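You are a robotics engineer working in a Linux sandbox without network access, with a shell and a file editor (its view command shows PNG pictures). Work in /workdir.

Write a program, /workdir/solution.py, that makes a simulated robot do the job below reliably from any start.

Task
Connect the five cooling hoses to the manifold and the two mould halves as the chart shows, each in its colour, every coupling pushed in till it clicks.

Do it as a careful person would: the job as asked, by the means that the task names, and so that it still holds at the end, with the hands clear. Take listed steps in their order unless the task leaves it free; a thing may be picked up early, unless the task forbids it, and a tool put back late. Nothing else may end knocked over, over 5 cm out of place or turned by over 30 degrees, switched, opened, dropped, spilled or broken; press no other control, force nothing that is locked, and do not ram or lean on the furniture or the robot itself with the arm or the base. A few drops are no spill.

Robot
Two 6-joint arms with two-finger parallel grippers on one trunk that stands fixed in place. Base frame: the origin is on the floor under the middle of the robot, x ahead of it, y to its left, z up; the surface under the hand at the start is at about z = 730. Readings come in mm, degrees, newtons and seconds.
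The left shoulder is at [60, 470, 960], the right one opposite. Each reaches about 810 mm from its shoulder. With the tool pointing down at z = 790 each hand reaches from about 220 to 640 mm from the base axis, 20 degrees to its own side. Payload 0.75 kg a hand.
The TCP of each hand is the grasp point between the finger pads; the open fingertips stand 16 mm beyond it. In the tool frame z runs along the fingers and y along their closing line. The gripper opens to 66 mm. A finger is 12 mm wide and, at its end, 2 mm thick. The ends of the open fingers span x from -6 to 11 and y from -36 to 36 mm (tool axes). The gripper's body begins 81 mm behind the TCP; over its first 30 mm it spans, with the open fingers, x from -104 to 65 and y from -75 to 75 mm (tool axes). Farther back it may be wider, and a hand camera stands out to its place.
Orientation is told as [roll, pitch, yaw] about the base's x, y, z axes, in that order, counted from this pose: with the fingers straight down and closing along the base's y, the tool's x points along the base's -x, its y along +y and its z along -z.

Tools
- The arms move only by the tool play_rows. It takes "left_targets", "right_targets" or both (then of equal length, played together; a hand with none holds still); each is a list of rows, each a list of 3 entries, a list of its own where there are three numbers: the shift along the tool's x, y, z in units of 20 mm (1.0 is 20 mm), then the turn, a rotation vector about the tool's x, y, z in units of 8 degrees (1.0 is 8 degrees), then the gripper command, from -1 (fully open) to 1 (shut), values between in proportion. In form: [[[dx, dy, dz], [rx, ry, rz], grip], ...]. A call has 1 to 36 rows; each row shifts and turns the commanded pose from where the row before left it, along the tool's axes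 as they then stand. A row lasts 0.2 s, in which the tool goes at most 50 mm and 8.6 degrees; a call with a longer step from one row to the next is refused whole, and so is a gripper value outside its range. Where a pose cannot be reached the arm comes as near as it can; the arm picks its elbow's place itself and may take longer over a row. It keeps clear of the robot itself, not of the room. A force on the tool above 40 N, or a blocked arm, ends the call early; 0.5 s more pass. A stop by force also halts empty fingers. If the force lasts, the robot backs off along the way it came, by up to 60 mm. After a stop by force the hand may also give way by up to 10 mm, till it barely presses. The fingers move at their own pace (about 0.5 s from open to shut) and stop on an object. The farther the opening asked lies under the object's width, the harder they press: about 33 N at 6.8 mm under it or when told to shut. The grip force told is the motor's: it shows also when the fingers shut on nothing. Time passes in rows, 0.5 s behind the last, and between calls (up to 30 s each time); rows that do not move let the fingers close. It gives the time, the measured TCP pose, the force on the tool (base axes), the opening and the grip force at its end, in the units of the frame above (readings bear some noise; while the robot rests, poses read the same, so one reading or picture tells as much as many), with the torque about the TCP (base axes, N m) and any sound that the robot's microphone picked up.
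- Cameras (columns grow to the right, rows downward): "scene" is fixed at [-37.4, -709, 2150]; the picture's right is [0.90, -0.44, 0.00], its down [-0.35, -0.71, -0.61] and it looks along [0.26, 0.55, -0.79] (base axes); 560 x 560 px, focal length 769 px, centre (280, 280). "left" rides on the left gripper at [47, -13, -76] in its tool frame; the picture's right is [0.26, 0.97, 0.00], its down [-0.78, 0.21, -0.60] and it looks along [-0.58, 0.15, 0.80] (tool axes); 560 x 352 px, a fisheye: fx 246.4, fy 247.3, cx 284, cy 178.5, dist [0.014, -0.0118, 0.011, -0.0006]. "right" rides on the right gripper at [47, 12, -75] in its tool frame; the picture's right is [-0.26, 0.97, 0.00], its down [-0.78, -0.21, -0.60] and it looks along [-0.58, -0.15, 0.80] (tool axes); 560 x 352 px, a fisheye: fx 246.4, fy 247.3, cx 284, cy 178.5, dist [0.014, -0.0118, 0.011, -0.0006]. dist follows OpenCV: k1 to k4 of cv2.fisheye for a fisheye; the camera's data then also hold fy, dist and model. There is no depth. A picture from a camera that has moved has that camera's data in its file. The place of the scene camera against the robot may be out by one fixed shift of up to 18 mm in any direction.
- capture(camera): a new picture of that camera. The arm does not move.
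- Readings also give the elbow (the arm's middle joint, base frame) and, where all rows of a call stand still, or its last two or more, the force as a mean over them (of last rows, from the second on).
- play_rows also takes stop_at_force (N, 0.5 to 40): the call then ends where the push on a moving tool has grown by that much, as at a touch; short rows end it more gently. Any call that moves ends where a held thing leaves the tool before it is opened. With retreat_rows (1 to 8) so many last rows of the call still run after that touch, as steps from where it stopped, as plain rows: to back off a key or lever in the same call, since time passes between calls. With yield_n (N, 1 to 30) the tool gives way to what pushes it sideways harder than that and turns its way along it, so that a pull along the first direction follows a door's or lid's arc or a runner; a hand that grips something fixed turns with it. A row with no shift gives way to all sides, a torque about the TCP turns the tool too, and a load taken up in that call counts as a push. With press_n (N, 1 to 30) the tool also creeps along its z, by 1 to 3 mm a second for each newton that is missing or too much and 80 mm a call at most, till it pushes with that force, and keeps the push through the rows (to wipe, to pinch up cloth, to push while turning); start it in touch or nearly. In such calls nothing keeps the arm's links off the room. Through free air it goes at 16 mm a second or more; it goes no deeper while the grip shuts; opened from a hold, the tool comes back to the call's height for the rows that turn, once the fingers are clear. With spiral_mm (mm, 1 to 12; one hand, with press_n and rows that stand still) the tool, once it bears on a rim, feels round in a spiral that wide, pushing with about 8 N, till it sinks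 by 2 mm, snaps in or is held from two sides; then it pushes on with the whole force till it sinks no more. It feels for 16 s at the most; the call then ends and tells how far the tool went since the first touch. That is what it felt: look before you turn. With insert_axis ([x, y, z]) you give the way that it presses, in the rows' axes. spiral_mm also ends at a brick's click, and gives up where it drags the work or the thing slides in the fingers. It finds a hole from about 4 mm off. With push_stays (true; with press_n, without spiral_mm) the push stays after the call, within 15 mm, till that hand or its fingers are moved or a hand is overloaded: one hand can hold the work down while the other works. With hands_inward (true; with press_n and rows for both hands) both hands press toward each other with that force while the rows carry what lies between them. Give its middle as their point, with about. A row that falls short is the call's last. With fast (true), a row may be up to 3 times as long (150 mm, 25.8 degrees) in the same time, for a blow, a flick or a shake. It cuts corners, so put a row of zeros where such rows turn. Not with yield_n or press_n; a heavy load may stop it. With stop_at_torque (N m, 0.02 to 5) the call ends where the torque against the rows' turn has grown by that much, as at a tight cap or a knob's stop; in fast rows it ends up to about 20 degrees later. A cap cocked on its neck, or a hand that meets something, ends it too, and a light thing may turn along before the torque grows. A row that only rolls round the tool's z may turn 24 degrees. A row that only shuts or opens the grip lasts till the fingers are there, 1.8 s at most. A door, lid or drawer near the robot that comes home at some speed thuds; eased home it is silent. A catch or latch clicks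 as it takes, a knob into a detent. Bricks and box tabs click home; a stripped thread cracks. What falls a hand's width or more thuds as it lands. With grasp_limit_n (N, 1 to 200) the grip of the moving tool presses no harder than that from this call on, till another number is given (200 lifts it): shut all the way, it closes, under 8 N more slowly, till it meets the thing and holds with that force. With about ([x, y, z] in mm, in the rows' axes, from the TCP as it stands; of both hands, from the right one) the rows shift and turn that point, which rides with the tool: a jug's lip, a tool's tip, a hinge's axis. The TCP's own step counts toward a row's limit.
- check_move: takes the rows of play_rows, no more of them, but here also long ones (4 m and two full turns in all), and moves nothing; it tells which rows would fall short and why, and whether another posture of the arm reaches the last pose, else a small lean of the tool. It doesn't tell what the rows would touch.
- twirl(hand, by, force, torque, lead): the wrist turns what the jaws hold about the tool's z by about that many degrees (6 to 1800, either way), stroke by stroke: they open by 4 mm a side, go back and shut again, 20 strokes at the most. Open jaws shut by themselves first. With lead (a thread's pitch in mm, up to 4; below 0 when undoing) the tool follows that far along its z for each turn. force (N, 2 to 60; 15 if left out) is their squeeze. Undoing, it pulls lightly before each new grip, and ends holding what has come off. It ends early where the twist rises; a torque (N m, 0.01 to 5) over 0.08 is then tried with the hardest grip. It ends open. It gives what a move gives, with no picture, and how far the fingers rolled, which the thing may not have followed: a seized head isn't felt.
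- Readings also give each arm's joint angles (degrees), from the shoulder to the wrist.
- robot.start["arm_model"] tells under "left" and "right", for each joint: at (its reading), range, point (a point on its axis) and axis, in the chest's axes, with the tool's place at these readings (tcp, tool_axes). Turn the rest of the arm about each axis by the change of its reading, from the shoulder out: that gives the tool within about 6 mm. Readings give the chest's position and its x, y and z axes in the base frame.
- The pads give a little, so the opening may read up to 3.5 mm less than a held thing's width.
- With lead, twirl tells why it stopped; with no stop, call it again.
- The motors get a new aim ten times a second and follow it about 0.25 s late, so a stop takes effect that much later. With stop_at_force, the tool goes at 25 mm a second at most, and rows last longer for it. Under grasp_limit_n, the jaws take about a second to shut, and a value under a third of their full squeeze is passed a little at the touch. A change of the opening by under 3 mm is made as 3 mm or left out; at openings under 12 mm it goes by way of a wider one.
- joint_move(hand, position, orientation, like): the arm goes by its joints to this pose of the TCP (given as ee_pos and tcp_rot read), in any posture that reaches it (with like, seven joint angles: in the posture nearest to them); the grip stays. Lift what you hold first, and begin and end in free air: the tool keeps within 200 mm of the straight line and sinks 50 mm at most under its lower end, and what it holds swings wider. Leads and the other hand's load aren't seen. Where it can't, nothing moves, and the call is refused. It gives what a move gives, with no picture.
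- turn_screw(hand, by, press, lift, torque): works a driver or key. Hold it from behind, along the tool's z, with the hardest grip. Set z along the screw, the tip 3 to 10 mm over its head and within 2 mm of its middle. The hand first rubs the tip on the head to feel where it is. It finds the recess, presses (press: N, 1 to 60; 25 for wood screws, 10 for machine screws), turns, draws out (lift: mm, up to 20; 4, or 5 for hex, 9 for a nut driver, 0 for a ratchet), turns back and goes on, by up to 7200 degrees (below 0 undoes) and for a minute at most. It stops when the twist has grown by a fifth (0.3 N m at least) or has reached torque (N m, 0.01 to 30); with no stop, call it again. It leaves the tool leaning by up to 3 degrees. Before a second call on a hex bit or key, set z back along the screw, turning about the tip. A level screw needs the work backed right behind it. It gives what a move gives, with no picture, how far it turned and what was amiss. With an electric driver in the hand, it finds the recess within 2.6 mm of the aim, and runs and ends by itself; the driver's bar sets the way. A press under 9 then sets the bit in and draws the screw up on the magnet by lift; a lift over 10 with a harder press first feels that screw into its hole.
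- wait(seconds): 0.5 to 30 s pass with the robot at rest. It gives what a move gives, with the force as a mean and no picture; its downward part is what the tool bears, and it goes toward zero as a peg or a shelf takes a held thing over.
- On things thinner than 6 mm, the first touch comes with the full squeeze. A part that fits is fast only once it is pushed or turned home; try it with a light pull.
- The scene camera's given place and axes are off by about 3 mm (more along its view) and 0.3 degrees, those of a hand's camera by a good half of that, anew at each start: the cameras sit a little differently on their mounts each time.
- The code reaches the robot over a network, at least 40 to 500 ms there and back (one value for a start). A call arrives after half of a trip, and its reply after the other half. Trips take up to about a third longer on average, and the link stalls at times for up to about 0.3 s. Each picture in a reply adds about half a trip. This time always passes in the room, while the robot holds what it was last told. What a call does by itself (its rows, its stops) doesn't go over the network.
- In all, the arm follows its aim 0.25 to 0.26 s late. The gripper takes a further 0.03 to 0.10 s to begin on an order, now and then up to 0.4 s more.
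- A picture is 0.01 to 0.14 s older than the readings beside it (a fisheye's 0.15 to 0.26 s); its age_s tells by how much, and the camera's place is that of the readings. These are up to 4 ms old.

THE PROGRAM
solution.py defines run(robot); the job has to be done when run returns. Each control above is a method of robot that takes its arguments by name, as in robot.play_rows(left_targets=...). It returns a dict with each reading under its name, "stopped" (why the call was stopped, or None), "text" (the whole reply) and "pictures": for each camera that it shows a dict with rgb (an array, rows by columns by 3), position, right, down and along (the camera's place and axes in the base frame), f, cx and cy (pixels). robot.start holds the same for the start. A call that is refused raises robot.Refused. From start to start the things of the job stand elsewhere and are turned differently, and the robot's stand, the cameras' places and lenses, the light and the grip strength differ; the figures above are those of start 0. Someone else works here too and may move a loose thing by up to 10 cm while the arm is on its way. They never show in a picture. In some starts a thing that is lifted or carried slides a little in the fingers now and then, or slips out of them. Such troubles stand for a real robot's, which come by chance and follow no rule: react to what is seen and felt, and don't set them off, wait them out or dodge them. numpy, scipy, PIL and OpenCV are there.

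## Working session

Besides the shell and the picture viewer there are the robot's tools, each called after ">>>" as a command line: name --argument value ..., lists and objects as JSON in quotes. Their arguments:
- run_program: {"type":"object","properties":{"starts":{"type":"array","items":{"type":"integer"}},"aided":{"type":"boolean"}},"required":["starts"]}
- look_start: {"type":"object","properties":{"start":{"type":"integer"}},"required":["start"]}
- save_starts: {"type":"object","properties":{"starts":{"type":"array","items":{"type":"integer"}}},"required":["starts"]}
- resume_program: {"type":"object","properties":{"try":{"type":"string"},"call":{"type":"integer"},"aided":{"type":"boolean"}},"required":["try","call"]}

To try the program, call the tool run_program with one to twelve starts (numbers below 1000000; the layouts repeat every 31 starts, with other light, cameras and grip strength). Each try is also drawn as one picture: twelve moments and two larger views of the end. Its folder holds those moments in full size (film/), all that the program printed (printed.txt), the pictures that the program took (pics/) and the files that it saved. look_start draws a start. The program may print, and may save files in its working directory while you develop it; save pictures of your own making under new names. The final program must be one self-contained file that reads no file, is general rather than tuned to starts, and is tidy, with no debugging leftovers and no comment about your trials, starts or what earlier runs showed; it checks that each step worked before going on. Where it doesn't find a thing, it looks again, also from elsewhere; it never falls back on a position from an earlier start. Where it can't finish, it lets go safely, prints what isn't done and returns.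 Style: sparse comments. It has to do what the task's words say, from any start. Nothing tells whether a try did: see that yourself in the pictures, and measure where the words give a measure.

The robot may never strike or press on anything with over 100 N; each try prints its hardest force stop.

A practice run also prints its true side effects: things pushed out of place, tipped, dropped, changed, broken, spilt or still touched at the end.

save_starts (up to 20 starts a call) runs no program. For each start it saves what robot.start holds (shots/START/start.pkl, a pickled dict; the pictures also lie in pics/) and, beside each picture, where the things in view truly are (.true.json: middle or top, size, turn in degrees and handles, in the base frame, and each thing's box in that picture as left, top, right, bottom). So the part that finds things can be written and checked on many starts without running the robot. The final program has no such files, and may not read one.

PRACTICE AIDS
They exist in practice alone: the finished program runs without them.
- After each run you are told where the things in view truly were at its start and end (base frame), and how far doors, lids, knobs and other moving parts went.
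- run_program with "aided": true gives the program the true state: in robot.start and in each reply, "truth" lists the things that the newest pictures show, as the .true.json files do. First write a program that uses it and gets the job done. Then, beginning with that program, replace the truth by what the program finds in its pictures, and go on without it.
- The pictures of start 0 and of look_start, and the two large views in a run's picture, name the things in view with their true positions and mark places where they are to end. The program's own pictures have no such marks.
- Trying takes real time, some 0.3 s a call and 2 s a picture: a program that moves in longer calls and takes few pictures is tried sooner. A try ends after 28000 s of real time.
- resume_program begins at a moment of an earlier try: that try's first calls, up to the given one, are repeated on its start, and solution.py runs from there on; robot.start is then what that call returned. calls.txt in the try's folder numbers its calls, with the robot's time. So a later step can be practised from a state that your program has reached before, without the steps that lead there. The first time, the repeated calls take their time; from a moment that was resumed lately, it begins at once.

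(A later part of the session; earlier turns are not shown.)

```bash
cd /workdir && cat src/f_plan.py
```

```text
# ---------------------------------------------------------------- planning grasps

def box_points(low, high, spacing=16):
    return np.array(list(product(*[np.linspace(a, b, int((b - a) / spacing) + 2) for a, b in zip(low, high)])))


FINE_FINGER = np.array([np.interp(np.arange(-FINGER_TIP, 78, 6), -FINGER[:, 0], column) for column in FINGER.T]).T
HAND_BODY = np.vstack([box_points((-24, -75, -79), (24, 75, -78)), box_points((-33, -75, -101), (33, 75, -100)),
                       box_points((42, -30, -95), (66, 30, -65)), box_points((-104, -35, -91), (-60, 35, -90))])


def hand_points(opening):
    return np.vstack([finger_points(opening, FINE_FINGER)[:, :, [0, 1, 4, 5, 8, 9]].reshape(-1, 3), HAND_BODY])


def room_clearance(arm, pose, points):
    """How far the hand's points keep from all that is fixed, less a margin that grows toward the wrist."""
    p, R = tool_frame(pose)
    places = points @ R.T + p
    distances = [block_distance(places), box_distance(arm.calibration.to_base(places, R)[0], *ROBOT_STAND)]
    distances += [box_distance(places, *box) for box in KEEP_OUT]
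    return (np.min(distances, 0) - .05 * norm(points - HELD_POINT)).min()


def feasible(arm, poses, opening):
    """Whether the hand can follow the poses without a limit, a wrist flip or a knock."""
    if min(map(arm.spare_reach, poses)) < 10:
        return False
    q = arm.joints(poses[0])
    path = np.array([q] + arm.path(poses[1:], poses[0], q))
    if not arm.chain.well_within_limits(path) or np.abs(np.diff(path, axis=0)).max() > np.radians(30):
        return False
    points = hand_points(opening)
    return all(arm.spare_reach(pose) > 10 and room_clearance(arm, pose, points) > 1
               for a, b in zip(poses, poses[1:]) for pose in np.linspace(a, b, 4))


def backed_off(pose, distance):
    return moved(pose, -distance * tool_frame(pose)[1][:, 2])


def at_height(pose, height):
    return np.r_[pose[:2], height, pose[3:]]


def hose_balls(hoses, held=None, around=None):
    """Middles and radii of balls that fill the hoses, but for the stretch of one that is to be grasped."""
    balls = [np.zeros((0, 4))]
    for hose in hoses:
        line = hose.fine_line()
        own = [np.c_[line, np.full(len(line), HOSE_RADIUS)]]
        own += [np.c_[end.at(np.arange(-20, 21, 5)), [5, 5, 7, 8, 8, 8, 7, 4, 4]] for end in hose.ends]
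        own = np.vstack(own)
        balls.append(own[norm(own[:, :3] - around) > 40] if hose is held else own)
    return np.vstack(balls)


def ball_clearance(pose, opening, balls):
    """How far the balls keep from the space that the finger ends sweep."""
    p, R = tool_frame(pose)
    x, y, z = ((balls[:, :3] - p) @ R).T
    outside = np.c_[np.abs(x) - 6 - .3 * np.clip(FINGER_TIP - z, 0, 40), np.abs(y) - opening / 2 - 2, z - FINGER_TIP]
    return np.min(norm(np.maximum(outside, 0)) + np.minimum(outside.max(1), 0) - balls[:, 3], initial=30)


def headroom(pose, coupling, balls):
    """How far the balls over a coupling keep from the space that it sweeps when the hand backs off."""
    p, R = tool_frame(pose)
    balls = balls[balls[:, 2] > coupling.centre[2] + 6]
    ends = np.sort((coupling.at([-HALF_COUPLING, HALF_COUPLING]) - p) @ R[:, 0])
    return np.min(box_distance((balls[:, :3] - p) @ R[:, :2], (ends[0], -7), (ends[1], 7)) - balls[:, 3], initial=30)


@dataclass(eq=False)
class Grasp:
    """A way to take a coupling or, with no coupling given, a stretch of hose."""
    arm: Arm
    colour: str
    middle: np.ndarray
    axis: np.ndarray
    pitch: float
    roll: float
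    opening: float
    coupling: Coupling = None
    cost: float = 0.
    turns: int = 0
    draw: np.ndarray = None

    @property
    def radius(self):
        return SLEEVE_RADIUS if self.coupling else HOSE_RADIUS

    @property
    def grounded(self):
        return self.middle[2] < SLEEVE_RADIUS + 5 and self.middle[0] > TABLE_EDGE

    @property
    def flat(self):
        return self.grounded and abs(rise_of(self.axis)) < 8

    def pose(self):
        """The pose in which the shut fingers just reach what the thing lies on."""
        pose = np.r_[self.middle, yaw_of(self.axis) + 360 * self.turns, self.pitch + rise_of(self.axis), self.roll]
        p, R = tool_frame(pose)
        lowest = (finger_points(2 * self.radius, FINGER[:1]) @ R[2] + p[2]).min()
        floor = 0 if self.grounded and not self.coupling else self.middle[2] - SLEEVE_RADIUS
        return backed_off(pose, (floor - lowest) / -R[2, 2])

    def way_in(self):
        pose = self.pose()
        return [at_height(backed_off(pose, 55), TRAVEL_HEIGHT), backed_off(pose, 55), pose]

    def way_out(self):
        pose = self.pose()
        lifted = backed_off(pose, 55)
        return [lifted, np.r_[min(lifted[0], -85), lifted[1], max(CARRY_HEIGHT, lifted[2]), pose[3], self.pitch, 0]]

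    def moved_to(self, coupling):
        way = np.sign(self.axis @ self.coupling.axis)
        grasp = replace(self, middle=coupling.at((self.middle - self.coupling.centre) @ self.coupling.axis),
                        axis=way * coupling.axis, coupling=coupling)
        return grasp.turned_near(self.pose()[3])

    def turned_near(self, yaw):
        return replace(self, turns=round((yaw - yaw_of(self.axis)) / 360))


def rated_grasps(arms, colour, middle, axis, coupling, balls, pitches, rolls, failures):
    """Grasps at one place that keep clear of the room and the other hoses, each with a cost."""
    if not arms or middle[2] < HOSE_RADIUS - .5:
        return
    balls = balls[norm(balls[:, :3] - middle) < 90]
    for pitch, roll in product(pitches, rolls):
        grasp = Grasp(arms[0], colour, middle, axis, pitch, roll, 0, coupling)
        pose, rated = grasp.pose(), []
        above = headroom(pose, coupling, balls) if coupling else np.inf
        for play in (7, 4.5, 2.5) if above > 1 else ():
            opening = 2 * (grasp.radius + play)
            hoses = ball_clearance(pose, opening, balls)
            room = room_clearance(arms[0], pose, hand_points(opening)) if hoses > -2 else 0
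            if room > 1:
                rated.append((8 / play + 6 * ramp(hoses, 5, -2) ** 2 + 4 * ramp(room, 7, 1) ** 2, opening))
        for arm in arms if rated else ():
            cost, opening = min(rated)
            cost += (roll / 11) ** 2 + 4 * ramp(above, 9, 1) + 3 * ramp(arm.spare_reach(pose), 70, 10)
            cost += sum(3 + 3 * (old.arm is arm) + (old.roll == roll) for old in failures if norm(old.middle - middle) < 20)
            if arm.spare_reach(pose) > 10:
                yield replace(grasp, arm=arm, opening=opening, cost=cost)


def plugging_pose(arm, socket, pitch):
    """The pose at a socket, rolled about its axis to spare the arm's reach and keep the wrist bent, and its cost."""
    def strain(pose):
        q = arm.joints(moved(pose, -30 * AHEAD))
        return (8 * ramp(arm.spare_reach(pose), 120, 10) ** 2 + 3 * ramp(np.degrees(abs(q[4])), 20, 0)
                + 3 * ramp(arm.hardest_push(q), 27, 20) + (pose[5] / 25) ** 2)
    pose = min((np.r_[SOCKETS[socket] - 17 * AHEAD, 0, pitch, roll] for roll in range(-32, 33, 8)), key=strain)
    return pose, strain(pose)


def way_to_socket(grasp, socket):
    """Poses from the grasp to the socket. The hand turns early, so that the hose bows away from the mould."""
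    way = grasp.way_out()
    seated = plugging_pose(grasp.arm, socket, grasp.pitch)[0]
    front = at_height(moved(seated, -55 * AHEAD), CARRY_HEIGHT)
    if grasp.draw is not None:
        way.append(np.r_[grasp.draw, way[-1][2:]])
    return way + [way[-1] + (front - way[-1]) * [.4, .4, .4, .65, .4, .4], front, seated]


def draw_from_edge(hose, end, socket):
    """Where to draw an end first, if the other one would else be swept over the table's edge."""
    far = hose.line[-1 if end is hose.ends[0] else 0]
    pulled = max(norm(far - SOCKETS[socket]) + 20 - HOSE_LENGTH[hose.colour], 0)
    if hose.sockets() or far[0] - .4 * pulled > TABLE_EDGE + 45:
        return None
    taut = HOSE_LENGTH[hose.colour] + max(pulled, 30) + 30
    aside = np.sign(end.centre[1] - far[1]) * np.sqrt(taut ** 2 - (far[0] + 100) ** 2)
    return np.array([-100, np.clip(far[1] + aside, TABLE_TOP[0][1], TABLE_TOP[1][1])])


def plan_plugging(arms, hoses, hose, end, socket, failures):
    """The best grasp with which a coupling can be carried into a socket, or None."""
    balls = hose_balls(hoses, hose, end.centre)
    first = hose.ends[0].socket
    usual_yaw = 70 * np.sign(SOCKETS[socket][1] - SOCKETS[first][1]) if first else 0
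    pitches, rolls, grasps = (20, 26, 33), (0, 7, -7, 14, -14, 20, -20), []
    strains = {(arm, pitch): plugging_pose(arm, socket, pitch) for arm in arms for pitch in pitches}
    able = [arm for arm in arms if arm.spare_reach(strains[arm, pitches[-1]][0]) > 15]
    for along in (-4, -8, 0):
        for grasp in rated_grasps(able, end.colour, end.at(along), end.axis, end, balls, pitches, rolls, failures):
            grasp.cost += abs(along + 4) / 3 + (grasp.pitch - 20) / 5 + strains[grasp.arm, grasp.pitch][1]
            if grasp.cost < 18:
                grasps.append(grasp.turned_near(usual_yaw))
    for grasp in sorted(grasps, key=lambda grasp: grasp.cost)[:40]:
        if feasible(grasp.arm, grasp.way_in() + way_to_socket(grasp, socket), 16):
            drawing = replace(grasp, draw=draw_from_edge(hose, end, socket))
            return drawing if feasible(grasp.arm, way_to_socket(drawing, socket), 16) else grasp
    return None


# ---------------------------------------------------------------- the order of the work

def loop_depth(socket):
    """How far a finished hose stands out from the sockets' face."""
    return 73 + .3 * HOSE_LENGTH[COLOUR_AT[socket]]


@lru_cache
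def finished_loop(first, second):
    """Roughly where a hose runs once both its ends are plugged, seen from above."""
    a, b = (SOCKETS[socket][:2] - [SEATED + HALF_COUPLING, 0] for socket in (first, second))
    depth, bulge = (loop_depth(first) + a[0]) / .75, unit(a - b) * (230 - norm(a - b)) / 3
    return curve(a, bulge - [depth, 0], b, -bulge - [depth, 0], 50)


def snag_cost(line, far, socket, legs):
    """How badly the end at a line's start gets hooked, on its way to a socket, by legs of loops that it passes under."""
    harmless, cost = sorted((far[1], SOCKETS[socket][1])), 0
    for leg in legs:
        along = SOCKETS[leg][1]
        x, y, z = line[np.abs(line[:, 1] - along).argmin()]
        if abs(y - along) < 20 and z < max(10, 52 + .22 * x):
            cost += 10 * ramp(abs(along - np.clip(along, *harmless)), 20, 100) * ramp(x + loop_depth(leg), 10, 45)
    return cost


def end_of(line):
    return line[0] + HALF_COUPLING * unit(line[0] - line[2])


def overhangs(line):
    return end_of(line)[0] < TABLE_EDGE + 5


@dataclass(eq=False)
class Move:
    """One end of a hose goes to a socket. Its costs: snags, the end lying under a loop, and all that follows."""
    hose: Hose
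    which: int
    socket: str
    snags: float
    cover: float
    sequel: float = 0.
    pushing: bool = False

    SHIFT = 6.

    def shifting(self):
        return self.SHIFT + self.snags / 2

    def cost(self):
        return min(self.snags + self.cover, self.shifting()) + self.sequel


class Order:
    """Estimates the cost of the work that is left, which depends on the order of the hoses and the link that each gets."""

    def __init__(self, hoses):
        self.unfinished = frozenset(hose for hose in hoses if len(hose.sockets()) < 2)
        self.plugged = {socket for hose in hoses for socket in hose.sockets()}
        self.legs = frozenset(self.plugged - {socket for hose in self.unfinished for socket in hose.sockets()})
        self.riders = {hose: {other for other in self.unfinished - {hose} if other.lies_on(hose)} for hose in self.unfinished}
        self.least = lru_cache(None)(lambda hoses, legs: min(map(Move.cost, self.moves(hoses, legs)), default=0))

    @staticmethod
    def move(hose, which, socket, line, far, legs):
        gaps = [norm(finished_loop(a, b) - end_of(line)[:2]).min() for _, a, b in CHART if a in legs]
        return Move(hose, which, socket, snag_cost(line, far, socket, legs), Move.SHIFT * ramp(min(gaps, default=99), 35, 15))

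    def first_move(self, hose, which, link, legs):
        """The move of a loose hose's end. It pulls the other end along the row, or pushes it if that lies too near."""
        line, socket = hose.line_from(which), link[which]
        move = self.move(hose, which, socket, line, line[-1], legs)
        way = np.sign(line[-1, 1] - line[0, 1])
        pushed = .72 * HOSE_LENGTH[hose.colour] - way * (line[-1, 1] - SOCKETS[socket][1])
        pulled = int(np.clip(-pushed / Survey.STRIDE, 0, len(line) - 5))
        tail = line[::-1][pulled:pulled + len(line) // 2] + [-15, way * max(pushed, 0), 0]
        second = self.move(hose, 1 - which, link[1 - which], tail, SOCKETS[socket], legs)
        move.pushing = pushed > 80 or end_of(line[::-1])[0] > 0 or overhangs(line[::-1])
        over_edge = ramp(pushed, -45, -10) * ramp(end_of(line[::-1])[0], TABLE_EDGE + 68, TABLE_EDGE + 38)
        move.sequel = second.cost() + 8 * ramp(pushed, -30, 100) + 10 * move.pushing + 12 * over_edge
        return move

    def moves(self, hoses, legs):
        """All ways to go on with these hoses left and these legs of finished loops."""
        for hose, (colour, *link) in product(hoses, CHART):
            if colour != hose.colour or set(link) & (self.plugged | legs) != set(hose.sockets()):
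                continue
            if hose.sockets():
                (socket,), line = set(link) - set(hose.sockets()), hose.line_from(1)
                moves = [self.move(hose, 1, socket, line, line[-1], legs)]
            else:
                link = link if hose.line[0, 1] > hose.line[-1, 1] else link[::-1]
                moves = [self.first_move(hose, which, link, legs) for which in (0, 1)]
            for move in moves:
                move.sequel += 3 * len(self.riders[hose] & hoses) + self.least(hoses - {hose}, legs | set(link))
                yield move


class Shift:
    """Plans how to lay an end of a hose where it lies clear and can be plugged from."""

    def __init__(self, arms, hoses, legs, move, failures):
        self.arms, self.hoses, self.legs, self.failures = arms, hoses, legs, failures
        self.hose, self.socket, self.snagged = move.hose, move.socket, move.snags > 1
        self.line, self.end = move.hose.line_from(move.which), move.hose.end(move.which)
        self.far, self.tethered = self.line[-1, :2], bool(move.hose.sockets())

    def grasps(self, survey):
        """Grasps on the coupling or on the hose behind it, each with the way and the distance to the coupling."""
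        line, colour = self.line, self.hose.colour
        outermost = line[:, 0] if self.end else np.minimum.accumulate(line[::-1, 0])[::-1]
        seen = (survey.at(COLOURS.index(colour), line.copy()) > .6) & (outermost > TABLE_EDGE)
        places = [(self.end.at(-4), self.end.axis, 4, self.end)] if self.end else []
        places += [(line[n], unit(line[n - 2] - line[n + 2]), HALF_COUPLING + n * Survey.STRIDE, None)
                   for n in range(2, len(line) - 8 - 4 * self.tethered, 2) if seen[n - 1:n + 2].all()][:11]
        options = []
        for (middle, toward, ahead, coupling), way in product(places, (1, -1)):
            balls = hose_balls(self.hoses, self.hose, middle)
            snags = snag_cost(line[int(ahead / Survey.STRIDE):], self.far, self.socket, self.legs)
            grasps = list(rated_grasps(self.arms, colour, middle, way * toward, coupling, balls, (0, 20), (0, 13, -13, 26, -26), self.failures))
            for grasp in sorted(grasps, key=lambda grasp: grasp.cost)[:4]:
                options.append((grasp.cost + ahead / 25 + 2 * snags, grasp.turned_near(0), toward, ahead))
        return [option[1:] for option in sorted(options, key=lambda option: option[0])]

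    def leash(self, grasp, ahead):
        """How far the hand may go from a plugged other end."""
        return max(HOSE_LENGTH[grasp.colour] - ahead, norm(self.far - grasp.middle[:2]) + 5) if self.tethered else np.inf

    def places(self, grasp, toward, ahead, drawn):
        """Where the grasped point may go and by how much it turns, the best first."""
        options = np.mgrid[-240:-50:15, -640:140:15, -120:121:15].reshape(3, -1).T.astype(float)
        points, turns = options[:, :2], options[:, 2]
        axes = heading(yaw_of(toward) + turns)[:, :2]
        centres = points + ahead * axes
        now, far = grasp.middle[:2], self.far
        chords = norm(far - points)
        bend_now, bends = wrap(yaw_of(toward) - yaw_of(now - far)), wrap(yaw_of(axes) - yaw_of(points - far))
        others = cKDTree(hose_balls([hose for hose in self.hoses if hose is not self.hose])[:, :2])
        room = np.min([others.query(centres + along * axes)[0] for along in (-20, 0, 20)], 0)
        forward = np.maximum(((points - drawn[:2]) * axes).sum(1), 0)
        costs = (norm(points - drawn[:2]) / 70 + np.abs(turns) / 40 + forward * max(ahead - 100, 0) / 3000
                 + np.abs(centres[:, 1] - SOCKETS[self.socket][1]) / 300 + 3 * ramp(np.minimum(points, centres)[:, 0], -170, -230)
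                 + ((bends - bends.clip(*sorted((0, bend_now)))) / 25) ** 2
                 + 9 * ramp(room, 30 + ahead / 8, 6) ** 2 + 2 * ramp(others.query(points)[0], 22, 6)
                 + np.maximum(box_distance(centres, *LAY_DOWN), 0) + 99 * (chords > self.leash(grasp, ahead)))
        for place in [now + ahead * toward[:2]] + [old.middle[:2] for old in self.failures]:
            costs += 5 * ramp(norm(centres - place), 45, 20)
        if self.tethered:
            # A plugged hose that is laid down slack springs straight, out over the table's edge.
            aside = (centres[:, 1] - far[1]) * np.sign(SOCKETS[self.socket][1] - far[1])
            slack = np.maximum(.82 * HOSE_LENGTH[grasp.colour] - np.abs(aside), 0)
            squeezed = np.maximum(.75 * (HOSE_LENGTH[grasp.colour] - ahead) - chords, 0)
            costs += (slack / 30) ** 2 + 7 * (aside < 0) + (squeezed / 20) ** 2
        else:
            pushed = np.maximum(norm(far - now) - chords, 0)
            slid = far + pushed[:, None] * unit(far - self.line[-4, :2])
            costs += (pushed / 50) ** 2 + np.maximum(box_distance(slid, *TABLE_TOP) - max(box_distance(far, *TABLE_TOP), 0), 0) / 4
        return options[np.argsort(costs)[:min(250, np.sum(costs < 30))]]

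    def can_plug(self, end):
        def can(arm, turn):
            grasp = Grasp(arm, end.colour, end.centre, heading(yaw_of(end.axis) + turn), 26, 0, 16, end).turned_near(0)
            return arm.spare_reach(grasp.pose()) > 30 and feasible(arm, grasp.way_in() + way_to_socket(grasp, self.socket), 16)
        return any(can(arm, -15) and can(arm, 15) for arm in self.arms)

    def aloft(self, pose, grasp, toward, ahead, extra=0):
        """The pose so high that the drooping end clears the other hoses, and tipped up if it hangs over the table's edge."""
        hanging = overhangs(self.line)
        rise = np.sqrt(max((self.leash(grasp, ahead) - 12 * hanging) ** 2 - norm(pose[:2] - self.far) ** 2, 0))
        height = max(CARRY_HEIGHT, min(45 + .75 * ahead + extra, TRAVEL_HEIGHT + 60 * hanging, SOCKET_HEIGHT + rise))
        return np.r_[pose[:2], height, pose[3], pose[4] + hanging * min(ahead / 6, 35) * np.sign(grasp.axis @ toward), pose[5]]

    def way_back(self, grasp, toward, ahead):
        """Poses that lift the end and draw it back from under other hoses, or out from behind the sockets' face."""
        lifted, drawn = grasp.way_out()
        drawn = moved(drawn, -heading(yaw_of(toward)) * min(ahead + 10, 75) * (grasp.coupling is None))
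        if self.line[0, 0] > 0:
            drawn[:2] = min(max(-ahead - 35, -180), drawn[0]), self.line[self.line[:, 0] > 0][-1, 1]
            drawn[3] += wrap(yaw_of(drawn[:2] - self.far) - yaw_of(lifted[:2] - self.far))
        drawn[:2] = drawn[:2].clip(np.add(TABLE_TOP[0], 15), np.subtract(TABLE_TOP[1], (70, 15)))
        drawn = self.aloft(drawn, grasp, toward, ahead, 60 * self.snagged)
        return [lifted, at_height(drawn, max(lifted[2], drawn[2]))]

    def plan(self, survey):
        """A grasp and the poses to follow with it, or None."""
        def possible(grasp, ahead, way):
            return (all(norm(pose[:2] - self.far) <= self.leash(grasp, ahead) for pose in way)
                    and feasible(grasp.arm, grasp.way_in(), grasp.opening) and feasible(grasp.arm, grasp.way_in() + way, 16))

        options = ((grasp, toward, ahead, self.way_back(grasp, toward, ahead)) for grasp, toward, ahead in self.grasps(survey))
        second_best = None
        for grasp, toward, ahead, (lifted, drawn) in islice((o for o in options if possible(o[0], *o[2:])), 6):
            for place in self.places(grasp, toward, ahead, drawn):
                axis = heading(yaw_of(toward) + place[2])
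                useful = self.can_plug(Coupling(grasp.colour, np.r_[place[:2], SLEEVE_RADIUS] + ahead * axis, axis))
                down = np.r_[place[:2], 30, lifted[3] + place[2], grasp.pitch, 0]
                way = [lifted, drawn, self.aloft(down, grasp, toward, ahead), at_height(down, CARRY_HEIGHT), down]
                if (useful or not second_best) and possible(grasp, ahead, way):
                    second_best = grasp, way
                    if useful:
                        return grasp, way
        return second_best
```

```bash
cd /workdir && cat src/g_act.py
```

```text
# ---------------------------------------------------------------- handling the hoses

def sighted(views, grasp, within):
    """The grasp, moved to where close pictures show the thing."""
    if grasp.coupling:
        guess = grasp.coupling
        if grasp.flat:
            guess = replace(guess, centre=np.r_[guess.centre[:2], SLEEVE_RADIUS], axis=heading(yaw_of(guess.axis)))
        fit = CouplingFit(views, guess)
        seen = fit.solve([5, 5, 2 * len(views)], [8, 3 * len(views)])
        # A hose of its colour alongside makes a coupling seem larger, and so higher.
        if grasp.flat and abs(seen.centre[2] - SLEEVE_RADIUS) > 3.5:
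            seen = fit.solve([5, 5, .3], [8, 1])
        pr('hover', seen.centre, seen.centre - grasp.coupling.centre, '%.0f %.0f m %.2f' % (yaw_of(seen.axis), rise_of(seen.axis), seen.match), truth_near(seen.centre))
        if seen.match > .25 and seen.is_near(grasp.coupling, within, 20):
            return grasp.moved_to(seen)
    else:
        offsets = np.outer(np.arange(-within, within + .1, .5), unit(cross(UP, grasp.axis)))
        strips = grasp.middle + offsets[:, None] + np.outer(np.arange(-12, 13, 3), grasp.axis)
        shown = sample(views[-1].maps, views[-1].project(strips))[..., COLOURS.index(grasp.colour)].mean(1)
        shown = ndi.gaussian_filter1d(shown, 5, mode='constant')
        best = np.argmax(shown - norm(offsets) / 60)
        pr('hover hose', offsets[best], '%.2f' % shown[best])
        if shown[best] > .45:
            return replace(grasp, middle=grasp.middle + offsets[best])
    raise Setback('it is not where it was')


def touch_down(rig, arm, pose, beyond):
    """Lowers the fingers by steps till they bear on something or are so far beyond the pose. Gives their height over it."""
    rig.move(arm, backed_off(pose, 14))
    height, stalls = np.inf, 0
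    for distance in np.arange(5, -beyond - 10, -3.):
        rig.move(arm, backed_off(pose, distance), free=False, pace=5)
        last, height = height, arm.pose()[2] - pose[2]
        pr('down', distance, arm.pose() - pose, arm.force)
        stalls = stalls + 1 if last - height < 1.2 else 0
        if height < -beyond:
            break
        if stalls >= (1 if arm.force[2] > 4 else 2):
            rig.move(arm, arm.pose(), free=False)
            break
    return height


def pick(rig, grasp):
    """Looks at the thing from close by, lowers the fingers round it and shuts them. Gives the grasp as made."""
    arm, other = grasp.arm, rig.other(grasp.arm)
    above, hover, _ = grasp.way_in()
    arm.grip = 1 - grasp.opening / 33
    rig.swing({arm: above, other: PARKED[other.side]})
    side_views = []
    if grasp.coupling and not grasp.flat:
        across = unit(cross(UP, grasp.axis))
        rig.move(arm, moved(hover, 20 * UP - 40 * np.copysign(1, across[0]) * across), rest=2)
        side_views.append(rig.look(arm))
    rig.move(arm, hover, rest=2)
    grasp = sighted([*side_views, rig.look(arm)], grasp, 14)
    rig.move(arm, backed_off(grasp.pose(), 24), rest=2)
    with suppress(Setback):
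        grasp = sighted([*side_views, rig.look(arm)], grasp, 8)
    pose = grasp.pose()
    rig.move(arm, backed_off(pose, 24), rest=2)
    rig.settle(arm, backed_off(pose, 22), tries=2)
    if touch_down(rig, arm, pose, 5 if grasp.grounded else .5) > 4.5 + abs(grasp.roll) / 8:
        raise Setback('the fingers came down on something')
    rig.jaws(arm, 0 if grasp.coupling else 3)
    pr('shut', arm.opening, arm.pose() - pose, arm.force)
    if not -3.6 < arm.opening - 2 * grasp.radius < 1:
        raise Setback('the fingers did not shut on it')
    arm.laden = True
    return grasp


def carry(rig, arm, way):
    """Follows the poses with a hose in the hand. Goes back along them if it is caught."""
    for n, pose in enumerate(way):
        with suppress(Setback):
            rig.move(arm, pose, pace=12, free=False)
        pr('carry', n, arm.pose()[:3] - pose[:3], arm.force, arm.opening)
        if arm.opening < 3:
            raise Setback('the hose slipped out')
        if norm(arm.pose()[:3] - pose[:3]) > 17:
            rig.move(arm, *way[max(n - 1, 0)::-1], pace=12, free=False)
            lower(rig, arm)
            rig.jaws(arm, 25)
            arm.laden = False
            raise Setback('the hose is caught')
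        arm.learn_sag()


def lower(rig, arm):
    """Lowers a hand by steps, till the fingers are on the table or on what lies there."""
    pose = arm.pose()
    for height in (30, 22, 15, 9):
        rig.move(arm, at_height(pose, height), free=False, pace=8)
        if arm.pose()[2] > height + 4:
            return


def let_go(rig, arm):
    """Opens the fingers and draws the hand up out of the hoses."""
    rig.jaws(arm, max(25, arm.opening))
    arm.laden = False
    clear = backed_off(arm.pose(), 45)
    rig.move(arm, clear, at_height(clear, max(clear[2], TRAVEL_HEIGHT)), pace=14)


def push(rig, arm, aim, force):
    """Pushes toward the socket while the hand circles about a pose, a little under it, so that the coupling does not jam."""
    aim = np.r_[arm.pose()[0] + 1, aim[1], aim[2] - .08 * force, aim[3:]]
    circle = [moved(aim, (turn / 4, .1 * force * np.sin(turn), .2 * force * np.cos(turn))) for turn in np.arange(1, 7) * np.pi / 3]
    with suppress(Setback):
        rig.move(arm, *circle, moved(aim, 2 * AHEAD), free=False, force=min(force, arm.hardest_push(arm.q)) * AHEAD)


def push_home(rig, arm, goal, forces):
    """Pushes ever harder till a click is heard or the fingers have slid to the goal, and steers them to stay in line with it."""
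    aim = goal.copy()
    for force in forces:
        if rig.clicked or arm.pose()[0] > goal[0]:
            break
        aim[1:3] += .8 * (goal - arm.pose())[1:3]
        push(rig, arm, aim, force)
        pr('push', force, (arm.pose() - goal)[:3] + 15 * AHEAD, arm.force)
    relax(rig, arm)


def relax(rig, arm):
    for _ in range(3):
        with suppress(Setback):
            return rig.move(arm, arm.pose(), free=False)


def push_from_behind(rig, arm, rear, tries=3):
    """Takes the hose at a coupling's rear, where the fingers cannot slide, and pushes till it clicks. Tells whether it was there."""
    for back, higher in ((6, 2), (-1, 1.5), (7, 4))[:tries]:
        if rig.clicked:
            break
        pose = backed_off(moved(rear, -back * AHEAD), -3)
        rig.jaws(arm, 23)
        rig.move(arm, pose, pace=6)
        rig.settle(arm, pose)
        rig.jaws(arm, 0)
        pr('ferrule', arm.opening, arm.pose() - pose)
        if arm.opening < 4:
            return False
        push_home(rig, arm, moved(pose, (15 + back, 0, higher)), (12, 17, 21, 25, 28))
    return True


def reseat(rig, coupling, tries):
    """Pushes a coupling home that stands out of its socket. Tells whether it was there."""
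    options = [(*plugging_pose(arm, coupling.socket, 20), arm) for arm in rig.arms]
    pose, _, arm = min(options, key=lambda option: option[1] + 100 * (option[2].spare_reach(option[0]) < 10))
    pose[0], pose[2] = coupling.centre[0] - HALF_COUPLING, pose[2] + MOUTH[2]
    arm.grip, rig.clicked = 1 - 23 / 33, False
    rig.swing({arm: at_height(backed_off(pose, 55), TRAVEL_HEIGHT), rig.other(arm): PARKED[rig.other(arm).side]})
    rig.move(arm, backed_off(pose, 55), rest=2)
    seen = SeatedFit([rig.look(arm)], coupling).solve([4, 4, .5], [5, 1])
    pr('reseat', coupling.socket, seen.centre - SOCKETS[coupling.socket], seen.match, truth_near(seen.centre))
    if seen.match > .3:
        pose[:2] = seen.at(-HALF_COUPLING)[:2]
    rig.move(arm, backed_off(pose, 20))
    return push_from_behind(rig, arm, pose, tries)


class Plugging:
    """Brings the coupling in a hand into a socket by sight and pushes it home."""
    NUDGES = ((0, 0), (0, .5), (.4, -2.2), (.4, 2.3), (2.4, .5), (-2.2, 0), (2.2, -1.8), (0, 3.5), (0, 0))
    LOOKOUTS = ((-24, 0, 0), (-28, 0, -5), (-20, 2, 3), (-32, -3, 2), (-18, 0, -6))
    # A bright sleeve blooms in the picture, and a dark one loses its rim.
    SEEMS_NEARER = {'red': -1.2, 'blue': -1., 'yellow': 1.4}

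    def __init__(self, rig, grasp, socket):
        self.rig, self.arm, self.socket = rig, grasp.arm, socket
        self.mouth = SOCKETS[socket] + MOUTH
        self.way = way_to_socket(grasp, socket)
        p, R = tool_frame(np.r_[self.arm.pose()[:3], grasp.pose()[3:]])
        centre = (grasp.coupling.centre - p) @ R * [1, 0, 1]
        self.held = self.taken = replace(grasp.coupling, centre=centre, axis=grasp.coupling.axis @ R)
        self.farther = self.arm.farther

    def held_tip(self):
        """The tip in the tool frame. One finger hides part of the coupling, which so seems to lie toward the other."""
        tip = self.held.at(HALF_COUPLING)
        return tip + (self.farther + self.SEEMS_NEARER[self.held.colour]) * unit(tip - self.arm.camera) + .03 * self.arm.camera * LEFT

    def tip(self):
        p, R = tool_frame(self.arm.pose())
        return p + R @ self.held_tip() - self.mouth

    def pose_for(self, *tip):
        """The hand's pose with the coupling along the socket's axis and its tip so far from the mouth."""
        R = tool_frame(self.way[-1])[1]
        R = rot(cross(R @ self.held.axis, AHEAD)) @ R
        return pose_of(self.mouth + tip - R @ self.held_tip(), R)

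    def look_from(self, pose):
        self.rig.move(self.arm, pose, rest=2)
        if self.arm.opening < 11:
            raise Setback('the coupling slipped out')
        return self.rig.look(self.arm)

    def see_coupling(self, jolted):
        """Tips the hand forward to see against the table how the coupling sits in the fingers."""
        view = self.look_from(self.way[-1] + [-65, 0, -5, 0, -15, 0])
        p, R = view.tool
        seen = replace(self.taken, centre=p + R @ self.taken.centre, axis=R @ self.taken.axis)
        axes = np.c_[seen.axis, R[:, 1], cross(seen.axis, R[:, 1])]
        loose = 2 if jolted else 1
        seen = HeldFit([view], seen, blur=.6).solve([2 * loose, 1.5, 1.4 * loose], [.3, 2.5 * loose], axes)
        self.held = replace(seen, centre=(seen.centre - p) @ R, axis=seen.axis @ R)
        pr('held', self.held.centre, 'from', self.taken.centre, 'ang', np.degrees(np.arcsin(self.held.axis[1:])), '%.0f' % np.degrees(np.arcsin(self.taken.axis[2])), 'm %.2f' % seen.match, view.sockets, 'now', self.tip(), truth_near(seen.centre))
        if seen.match < .3:
            raise Setback('the coupling is not seen in the fingers')
        if room_clearance(self.arm, self.pose_for(8, 0, 0), hand_points(15)) < 0 or self.arm.spare_reach(self.pose_for(8, 0, 0)) < 5:
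            raise Setback('the coupling sits badly in the fingers')

    def see_socket(self):
        """Looks from places where the near finger leaves the socket in sight."""
        for n, tip in enumerate(self.LOOKOUTS):
            tip = rot(AHEAD * np.radians(self.way[-1][5])) @ (tip + .3 * self.arm.camera * LEFT)
            sockets = self.look_from(self.pose_for(*tip)).sockets
            pr('rings', sockets, self.tip())
            if self.socket in sockets or sockets and n >= 2:
                return
        raise Setback('the socket is not seen')

    def enter(self, across):
        """Tells whether the tip found the socket's mouth, and then pushes on till it clicks or the fingers slide."""
        rig, arm = self.rig, self.arm
        for depth in (-14, -8, -3.5):
            rig.move(arm, self.pose_for(depth, *across))
        pr('near', self.tip())
        rig.move(arm, self.pose_for(1.3, *across), free=False, pace=2)
        pr('touch', self.tip(), arm.force)
        aim, depths = self.pose_for(LATCH_DEPTH + 1, *across), []
        for force in (6, 10, 13):
            push(rig, arm, aim, force)
            pr('push', force, self.tip(), arm.force)
            aim[1:3] = arm.pose()[1:3]
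            depths.append(self.tip()[0])
            gain = depths[-1] - depths[0]
            if rig.clicked or force > 6 and (depths[-1] > 6.5 or gain > 2):
                push_home(rig, arm, aim, (14, 17, 20, 23))
                return True
            if depths[-1] < .8 or force > 6 and depths[-1] < 2.5 and gain < 1:
                break
        relax(rig, arm)
        return False

    def find_mouth(self):
        for misses, across in enumerate(self.NUDGES):
            self.see_coupling(misses > 0)
            self.see_socket()
            if self.enter(np.multiply(across, (np.sign(self.arm.chain.shoulder[1]), 1))):
                self.arm.farther += .5 * np.clip(self.farther - self.arm.farther, -3, 3)
                return
            # The tip met the face, which tells how far from the camera it truly is.
            self.farther -= 1.15 * np.clip(self.tip()[0] - .4, -4, 4)
            pr('missed', self.farther)
            self.rig.move(self.arm, self.pose_for(-12, 0, 0), pace=4)
        raise Setback('the coupling does not go in')

    def put_back(self):
        """Lays the coupling down as it lay, but beyond its socket, so that the hose is not pushed toward the table's edge."""
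        pose, place = self.arm.pose(), self.way[1].copy()
        side = np.sign(place[3])
        place[1] = side * max(side * place[1], side * pose[1] + 70)
        self.rig.move(self.arm, moved(pose, -20 * AHEAD), self.way[-2], place, pace=10, free=False)

    def run(self):
        rig, arm = self.rig, self.arm
        carry(rig, arm, self.way[:-1])
        rig.clicked = False
        try:
            self.find_mouth()
        except Setback:
            if not rig.clicked:
                self.put_back()
                raise
        rig.plugged.add(self.socket)
        arm.laden = False
        rear = self.mouth + (min(self.tip()[0], 7) - 2 * HALF_COUPLING) * AHEAD
        push_from_behind(rig, arm, np.r_[rear, self.pose_for(0, 0, 0)[3:]])
        if not rig.clicked:
            raise Setback('the coupling did not click')
```

```bash
cd /workdir && cat src/h_job.py src/y_log.py src/z_run.py; cat t4.py; cat ev.sh
```

```text
# ---------------------------------------------------------------- the job

class Job:
    ROUNDS = 45

    def __init__(self, robot):
        self.rig = Rig(robot)
        self.plugged = self.rig.plugged
        self.hoses, self.failures = [], []
        self.survey = None
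        self.vain_rounds, self.shifts = 0, Counter()
        self.reseats, self.doubtful = Counter(), []

    def all_plugged(self):
        return len(self.plugged) == len(SOCKETS)

    def find_mould(self):
        """Looks for the manifold's rings from several places, then shows the sockets to both hands."""
        rig = self.rig
        left, right = rig.arms
        for x, y, pitch in ((350, 220, 5), (300, 100, 5), (400, 320, 5), (280, 200, 25), (420, 120, 20), (300, 380, 20), (400, 20, 10)):
            rig.swing({left: np.array([x, y, 210, 0, pitch, 0.]), right: np.array([330, -300, 210, 0, 5, 0.])})
            rig.look(left)
            if rig.calibration.found:
                self.tour(SURVEY_STOPS[::-1])
                return

    def tour(self, stops):
        views = []
        for arm in self.rig.arms:
            arm.grip = -1.
        for stop in stops:
            self.rig.swing(dict(zip(self.rig.arms, stop)))
            views += [self.rig.look(arm) for arm in self.rig.arms]
        return views

    def look_round(self):
        """Surveys the table, from other places after rounds that brought nothing."""
        aside = (0, 0, 35, -35)[self.vain_rounds % 4]
        self.survey = Survey(self.tour(SURVEY_STOPS + aside * np.array([0, 1, 0, -.25, 0, 0])))
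        self.hoses = [hose for colour in COLOURS for hose in self.survey.hoses(colour, self.plugged, self.hoses)]
        show(self)

    def options(self, moves):
        """The cheapest moves, each with a cost and a grasp to plug its end at once, or with none to shift the end first."""
        for move in sorted(moves, key=lambda move: move.cost() + move.hose.distance() / 30)[:8]:
            hose, end = move.hose, move.hose.end(move.which)
            allowed = not move.pushing or self.vain_rounds >= 8
            cost = move.sequel + hose.distance() / 30 + 3 * (not hose.sure)
            if allowed or overhangs(hose.line_from(move.which)):
                yield cost + move.shifting() + 1.5 * (1 + self.shifts[move.socket]), move, None
            known = end and (hose.sure or not hose.sockets())
            grasp = allowed and known and plan_plugging(self.rig.arms, self.hoses, hose, end, move.socket, self.failures)
            pr('  option', hose.colour, move.which, move.socket, '%.0f' % hose.line[:, 0].mean(), 'snags %.1f cover %.1f sequel %.1f' % (move.snags, move.cover, move.sequel), grasp and '%s %.1f' % (grasp.arm.side, grasp.cost))
            if grasp:
                yield cost + move.snags + .4 * grasp.cost, move, grasp

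    def plug(self, grasp, socket):
        pr('PLUG', grasp.colour, socket, grasp.arm.side, grasp.pose(), grasp.opening, tag('plug' + socket))
        self.failures.append(grasp)
        Plugging(self.rig, pick(self.rig, grasp), socket).run()
        self.failures.pop()
        self.reseats.clear()
        self.shifts.clear()
        self.vain_rounds = 0

    def shift(self, grasp, way, socket):
        """Lays an end that is hidden, snagged, hemmed in or out of reach at a better place."""
        pr('SHIFT', grasp.colour, socket, grasp.arm.side, grasp.coupling is not None, grasp.pose(), grasp.opening, 'by', way[1][:4], '%.0f' % way[2][2], 'to', way[-1][:4], tag('shift'))
        self.failures.append(grasp)
        self.shifts[socket] += 1
        pick(self.rig, grasp)
        carry(self.rig, grasp.arm, way[:-1])
        lower(self.rig, grasp.arm)
        grasp.arm.laden = False

    def step(self):
        """Makes the cheapest move. Hoses that are begun, behind the sockets' face or at the table's edge go first."""
        self.vain_rounds += 1
        order = Order(self.hoses)
        moves = list(order.moves(order.unfinished, order.legs))
        pressing = ([move for move in moves if move.hose.sockets()],
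                    [move for move in moves if move.hose.line[:, 0].max() > 5],
                    [move for move in moves if move.hose.line[:, 0].min() < TABLE_EDGE + 18])
        for group in (*pressing, moves) if self.vain_rounds % 5 else (moves,):
            for _, move, grasp in sorted(self.options(group), key=lambda option: option[0]):
                if grasp:
                    return self.plug(grasp, move.socket)
                plan = Shift(self.rig.arms, self.hoses, order.legs, move, self.failures).plan(self.survey)
                if plan:
                    return self.shift(*plan, move.socket)

    def look_at_seats(self):
        """How much farther out than its neighbours each plugged coupling stands; endless if it is not seen."""
        rig, seats = self.rig, {socket: (seated_in(socket), np.inf) for socket in sorted(self.plugged)}
        for side, sockets, pose in CHECK_STOPS:
            arm, sockets = rig.arms[SIDES.index(side)], self.plugged & set(sockets)
            if sockets:
                arm.grip = -1.
                rig.swing({arm: at_height(pose, TRAVEL_HEIGHT), rig.other(arm): PARKED[rig.other(arm).side]})
                rig.move(arm, pose, rest=2)
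                view = rig.look(arm)
                fits = [SeatedFit([view], seated_in(socket)).solve([5, 4, .5], [5, 1]) for socket in sorted(sockets)]
                pr('seats', *['%s %s %.2f' % (f.socket, f.centre - SOCKETS[f.socket], f.match) for f in fits])
                fits = [fit for fit in fits if fit.match > .3]
                usual = np.median([fit.centre[0] for fit in fits] + [-SEATED])
                seats.update({fit.socket: (fit, usual - fit.centre[0]) for fit in fits})
        return dict(seats.values())

    def check_seats(self):
        """Pushes couplings home again that stand out, at the end also those that do by a little. Tells whether none was due."""
        seats = self.look_at_seats()
        self.doubtful = [coupling.socket for coupling, out in seats.items() if out > 2]
        due = [coupling for coupling, out in seats.items()
               if self.reseats[coupling.socket] < (2 if out > 2 else out > .6 and self.all_plugged())]
        for coupling in due:
            pr('RESEAT', coupling.socket, coupling.centre, '%.1f' % seats[coupling], tag('reseat'))
            self.reseats[coupling.socket] += 1
            if not reseat(self.rig, coupling, 3 if seats[coupling] > 2 else 1) and seats[coupling] == np.inf:
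                self.plugged.remove(coupling.socket)
            self.clear_hands()
        return not due

    def clear_hands(self):
        """Lays down what a hand still holds, and lifts both hands clear."""
        for arm in self.rig.arms:
            if arm.laden and arm.opening > 3:
                with suppress(Setback):
                    lower(self.rig, arm)
            for _ in range(3):
                if arm.laden or arm.pose()[2] < TRAVEL_HEIGHT - 25:
                    with suppress(Setback):
                        let_go(self.rig, arm)

    def work(self):
        """Works by rounds till all couplings are seen to be home, and tells whether they are."""
        troubled = False
        for _ in range(self.ROUNDS):
            try:
                if not self.rig.calibration.found:
                    self.find_mould()
                    continue
                if troubled or self.vain_rounds % 4 == 3 or self.all_plugged():
                    troubled = False
                    if self.check_seats() and self.all_plugged():
                        self.rig.swing({arm: PARKED[arm.side] for arm in self.rig.arms})
                        return True
                if not self.all_plugged():
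                    tag('survey')
                    self.look_round()
                    self.step()
            except Setback as setback:
                print('Setback:', setback)
                pr('SETBACK', setback)
                troubled = any(arm.pose()[2] < CARRY_HEIGHT + 20 and arm.grip > 0 for arm in self.rig.arms)
            self.clear_hands()
        return False
# ---- development only
import pickle, sys, time, traceback, copy
np.set_printoptions(linewidth=200, suppress=True, precision=1)
LOG = []; OUT = []; STATE = {}; RESUME = None
def pr(*a):
    if not OUT: OUT.append(open('out.txt', 'w'))
    print(STATE.get('n', 0), *a, file=OUT[0], flush=True)
class Spy:
    def __init__(s, robot):
        s.r = robot; s.start = RESUME['start'] if RESUME else robot.start; s.Refused = robot.Refused
        STATE['n'] = RESUME['base'] if RESUME else 0
        LOG.append(('start', {}, s.start, dict(base=STATE['n'], cal=RESUME and RESUME['cal'])))
    def __getattr__(s, name):
        def f(**k):
            o = getattr(s.r, name)(**k); STATE['n'] += 1
            job = STATE['job']; rig = job.rig
            if 'truth' in o and name == 'capture': STATE['truth'] = o['truth']
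            o2 = dict(o); o2.pop('text', None)
            if name == 'capture':
                o2['pictures'] = {c: {**d, 'rgb': cv2.imencode('.png', d['rgb'])[1]} for c, d in o['pictures'].items()}
            elif o['stopped'] or o.get('heard'): pr('   **', o['stopped'], o.get('heard'))
            STATE['reply'] = o if name != 'capture' else STATE.get('reply')
            LOG.append((name, k if name == 'capture' else {n: len(v) if isinstance(v, list) else v for n, v in k.items()}, o2,
                        dict(tag=STATE.get('tag'), cal=copy.deepcopy({n: v for n, v in vars(rig.calibration).items() if n != 'chains'}), job=dict(plugged=copy.copy(job.plugged), vain_rounds=job.vain_rounds),
                             arms={a.side: dict(lean=a.lean, aim=a.aim, sag=a.sag, grip=a.grip, laden=a.laden, camera=a.camera, farther=a.farther) for a in rig.arms})))
            if STATE['n'] % 100 == 0: save()
            return o
        return f
def save(): pickle.dump(LOG, open('log.pkl', 'wb'))
def begin(robot):
    job = STATE['job'] = Job(Spy(robot))
    if RESUME:
        vars(job.rig.calibration).update(copy.deepcopy(RESUME['cal'])); vars(job).update(RESUME['job'] or {}); job.rig.plugged = job.plugged
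        for a in job.rig.arms: vars(a).update(RESUME['arms'][a.side])
    return job
def truth_near(p):
    cal = STATE['job'].rig.calibration
    T = [((np.array(t['centre']) - cal.x[:3]) @ rot(UP * cal.x[3]), t['tilt'], t['centre']) for t in STATE.get('truth') or [] if t['name'].endswith('coupling')]
    if T:
        t = min(T, key=lambda t: norm(t[0] - p)); return 'TRUE %s tilt %s' % (t[0] - p, t[1])
    return ''
def tag(name):
    STATE['k'] = STATE.get('k', 0) + (name == 'survey'); STATE['tag'] = '%s_%d' % (name, STATE['k'])
    return 'cpu %.0f' % time.process_time()
def show(job):
    sv = job.survey
    pr('survey', STATE['k'], sv.margins, 'cpu %.0f' % time.process_time())
    for h in job.hoses:
        if len(h.sockets()) < 2: pr('  ', h.colour, h.sure, *['%s %.0f m%.2f' % (e.socket or e.centre, yaw_of(e.axis), e.match) for e in h.ends], h.line[-1] if len(h.ends) < 2 else '')
    out = []
    for c, *ss in CHART:
        for s in ss:
            if s in job.plugged:
                f = SeatedFit(sv.views, seated_in(s)).solve([3, 3, 3], [2, 2]); out.append('%s %s %.2f' % (s, f.centre - SOCKETS[s], f.match))
    if out: pr('   seated', *out)
    g = np.moveaxis(sv.grid[..., :2].max(-1), 0, -1); k = 3
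    im = np.clip(g @ np.array([[0, 0, 255], [255, 60, 0], [0, 255, 255]], np.float32), 0, 255).astype(np.uint8)
    im = cv2.resize(im[::-1, ::-1], None, fx=k, fy=k)
    px = lambda p: np.int32((np.array(sv.SHAPE[:2]) - .5 - (p[..., :2] - sv.LOW[:2]) / 3) * k)[..., ::-1]
    for h in job.hoses:
        cv2.polylines(im, [px(h.line)], False, dict(red=(180, 180, 255), blue=(255, 220, 150), yellow=(255, 255, 255))[h.colour], 2 if len(h.sockets()) == 2 else 1)
        for a in h.ends: cv2.arrowedLine(im, tuple(px(a.at(-24))), tuple(px(a.at(24))), (255, 0, 255), 2)
    cv2.imwrite('top%02d.png' % STATE['k'], im)
def run(robot):
    job = begin(robot); job.ROUNDS = 28
    try:
        pr('END', job.work(), sorted(job.plugged))
    except Exception: pr(traceback.format_exc())
    finally: save()
# offline planning: t4.py run:surveytag ...
exec(open('t5.py').read().split("if __name__")[0])
def tag(n): return ''
def show(j): pass
class Done(Exception): pass
def pick(rig,g): raise Done
_L={}
def mkjob(run,tg):
    if run not in _L: _L.clear(); _L[run]=rawlog(run)
    L=_L[run]; idx=[i for i,e in enumerate(L) if e[0]=='capture' and e[3]['tag']=='survey_'+tg][:8]
    class R: start=L[0][2]
    job=Job(R); vars(job.rig.calibration).update(L[min(idx[-1]+1,len(L)-1)][3]['cal'])
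    job.plugged|=L[idx[0]][3]['job']['plugged']; job.vain_rounds=L[idx[0]][3]['job']['vain_rounds']
    job.survey=Survey([view_at(L,i) for i in idx]); job.hoses=[h for c in COLOURS for h in job.survey.hoses(c,job.plugged,[])]
    for h in job.hoses:
        if len(h.sockets())<2: pr('  ', h.colour, h.sure, *['%s %.0f m%.2f' % (e.socket or e.centre, yaw_of(e.axis), e.match) for e in h.ends], h.line[-1] if len(h.ends) < 2 else '')
    return job
if __name__=='__main__':
  ims=[]
  for a in sys.argv[1:]:
    print('==',a); job=mkjob(*a.split(':')); t=time.time()
    try: print(job.step())
    except Done: pass
    print('time %.1f'%(time.time()-t)); ims.append(cv2.resize(topview(job.survey,job.hoses),None,fx=.6,fy=.6,interpolation=cv2.INTER_AREA))
  mont(ims,3,'v/a.png',sys.argv[1:])
grep -E "^[0-9]+ (survey|PLUG|SHIFT|SETBACK|RESEAT|END)" runs/$1/out.txt | sed 's/  */ /g;s/\[ /[/g;s/ cpu.*//;s/survey \([0-9]*\).*/#\1/' | awk '/#/{printf "\n%s ", $2; next} {printf "%s | ", $0}' | cut -c1-250; echo
```

```bash
cd /workdir && cat t5.py; ls runs | tail -14; ls -la runs/036_start62 runs/036_start65; du -sh runs; df -h . | tail -1
```

```text
exec(open('dev.py').read())
import re
def rawlog(run): return pickle.load(open('runs/'+run+'/log.pkl','rb'))
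def view_at(L,i):
    """View of log entry i, placed with the calibration that the run had after it."""
    st=L[0][2]; cal=Calibration({h:Chain(st['arm_model'][h],np.array(st['chest position'])) for h in SIDES})
    vars(cal).update(L[min(i+1,len(L)-1)][3]['cal'])
    j=i
    while L[j][0]=='capture': j-=1
    side=L[i][1]['camera']; a=Arm(side,cal,L[j][2]); d=dict(L[i][2]['pictures'][side]); d['rgb']=cv2.imdecode(d['rgb'],1)
    v=View(d,a.told,a.opening); v.rgb=d['rgb']; v.side=side; v.truth=L[i][2].get('truth'); v.cal=cal; v.arm=a
    return cal.place(v,side,a.q).mind_blocks()
if __name__=='__main__':
  D=[]
  for run in sys.argv[1:]:
    L=rawlog(run); base=L[0][3]['base']; colour='red'; socket='B'
    for l in open('runs/%s/out.txt'%run):
        w=l.split()
        if len(w)>2 and w[1]=='PLUG': colour,socket=w[2],w[3]
        if len(w)>2 and w[1]=='held':
            n=[float(x) for x in re.findall(r'-?\d+\.?\d*',l)]; i=int(w[0])-base
            j=i
            while L[j][0]=='capture': j-=1
            D.append(dict(run=run,call=int(w[0]),colour=colour,socket=socket,taken=np.array(n[4:7]),pitch=round(n[8]),L=[(L[0][0],L[0][1],{k:v for k,v in L[0][2].items() if k!='pictures'},L[0][3]),L[j],L[i],(0,0,0,L[min(i+1,len(L)-1)][3])]))
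    print(run,len(D))
  pickle.dump(D,open('/tmp/held.pkl','wb'))
035_start61
035_start79
036_start63
036_start64
036_start65
036_start66
036_start70
036_start71
036_start72
036_start73
036_start74
036_start75
036_start76
036_start77
runs/036_start65:
total 42524
drwxr-xr-x  4 agent agent     4096 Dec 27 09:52 .
drwxr-xr-x 89 agent agent     4096 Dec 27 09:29 ..
-rw-r--r--  1 agent agent     8713 Jan  1  1970 calls.txt
drwxr-xr-x  2 agent agent     4096 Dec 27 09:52 film
-rw-r--r--  1 agent agent  1109299 Jan  1  1970 film.png
-rw-r--r--  1 agent agent 40945559 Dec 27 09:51 log.pkl
-rw-r--r--  1 agent agent    17132 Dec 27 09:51 out.txt
drwxr-xr-x  2 agent agent    12288 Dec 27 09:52 pics
-rw-r--r--  1 agent agent        0 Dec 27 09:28 printed.txt
-rw-r--r--  1 agent agent    93227 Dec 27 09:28 solution.py
-rw-r--r--  1 agent agent   149107 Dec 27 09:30 top01.png
-rw-r--r--  1 agent agent   148169 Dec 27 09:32 top02.png
-rw-r--r--  1 agent agent   156022 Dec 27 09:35 top03.png
-rw-r--r--  1 agent agent   163418 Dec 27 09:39 top04.png
-rw-r--r--  1 agent agent   167751 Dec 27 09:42 top05.png
-rw-r--r--  1 agent agent   175036 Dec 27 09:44 top06.png
-rw-r--r--  1 agent agent   172202 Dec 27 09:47 top07.png
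-rw-r--r--  1 agent agent   179362 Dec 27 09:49 top08.png
8.5G	runs
/dev/vda        252G   11G   71G  13% /ls: cannot access 'runs/036_start62': No such file or directory
```

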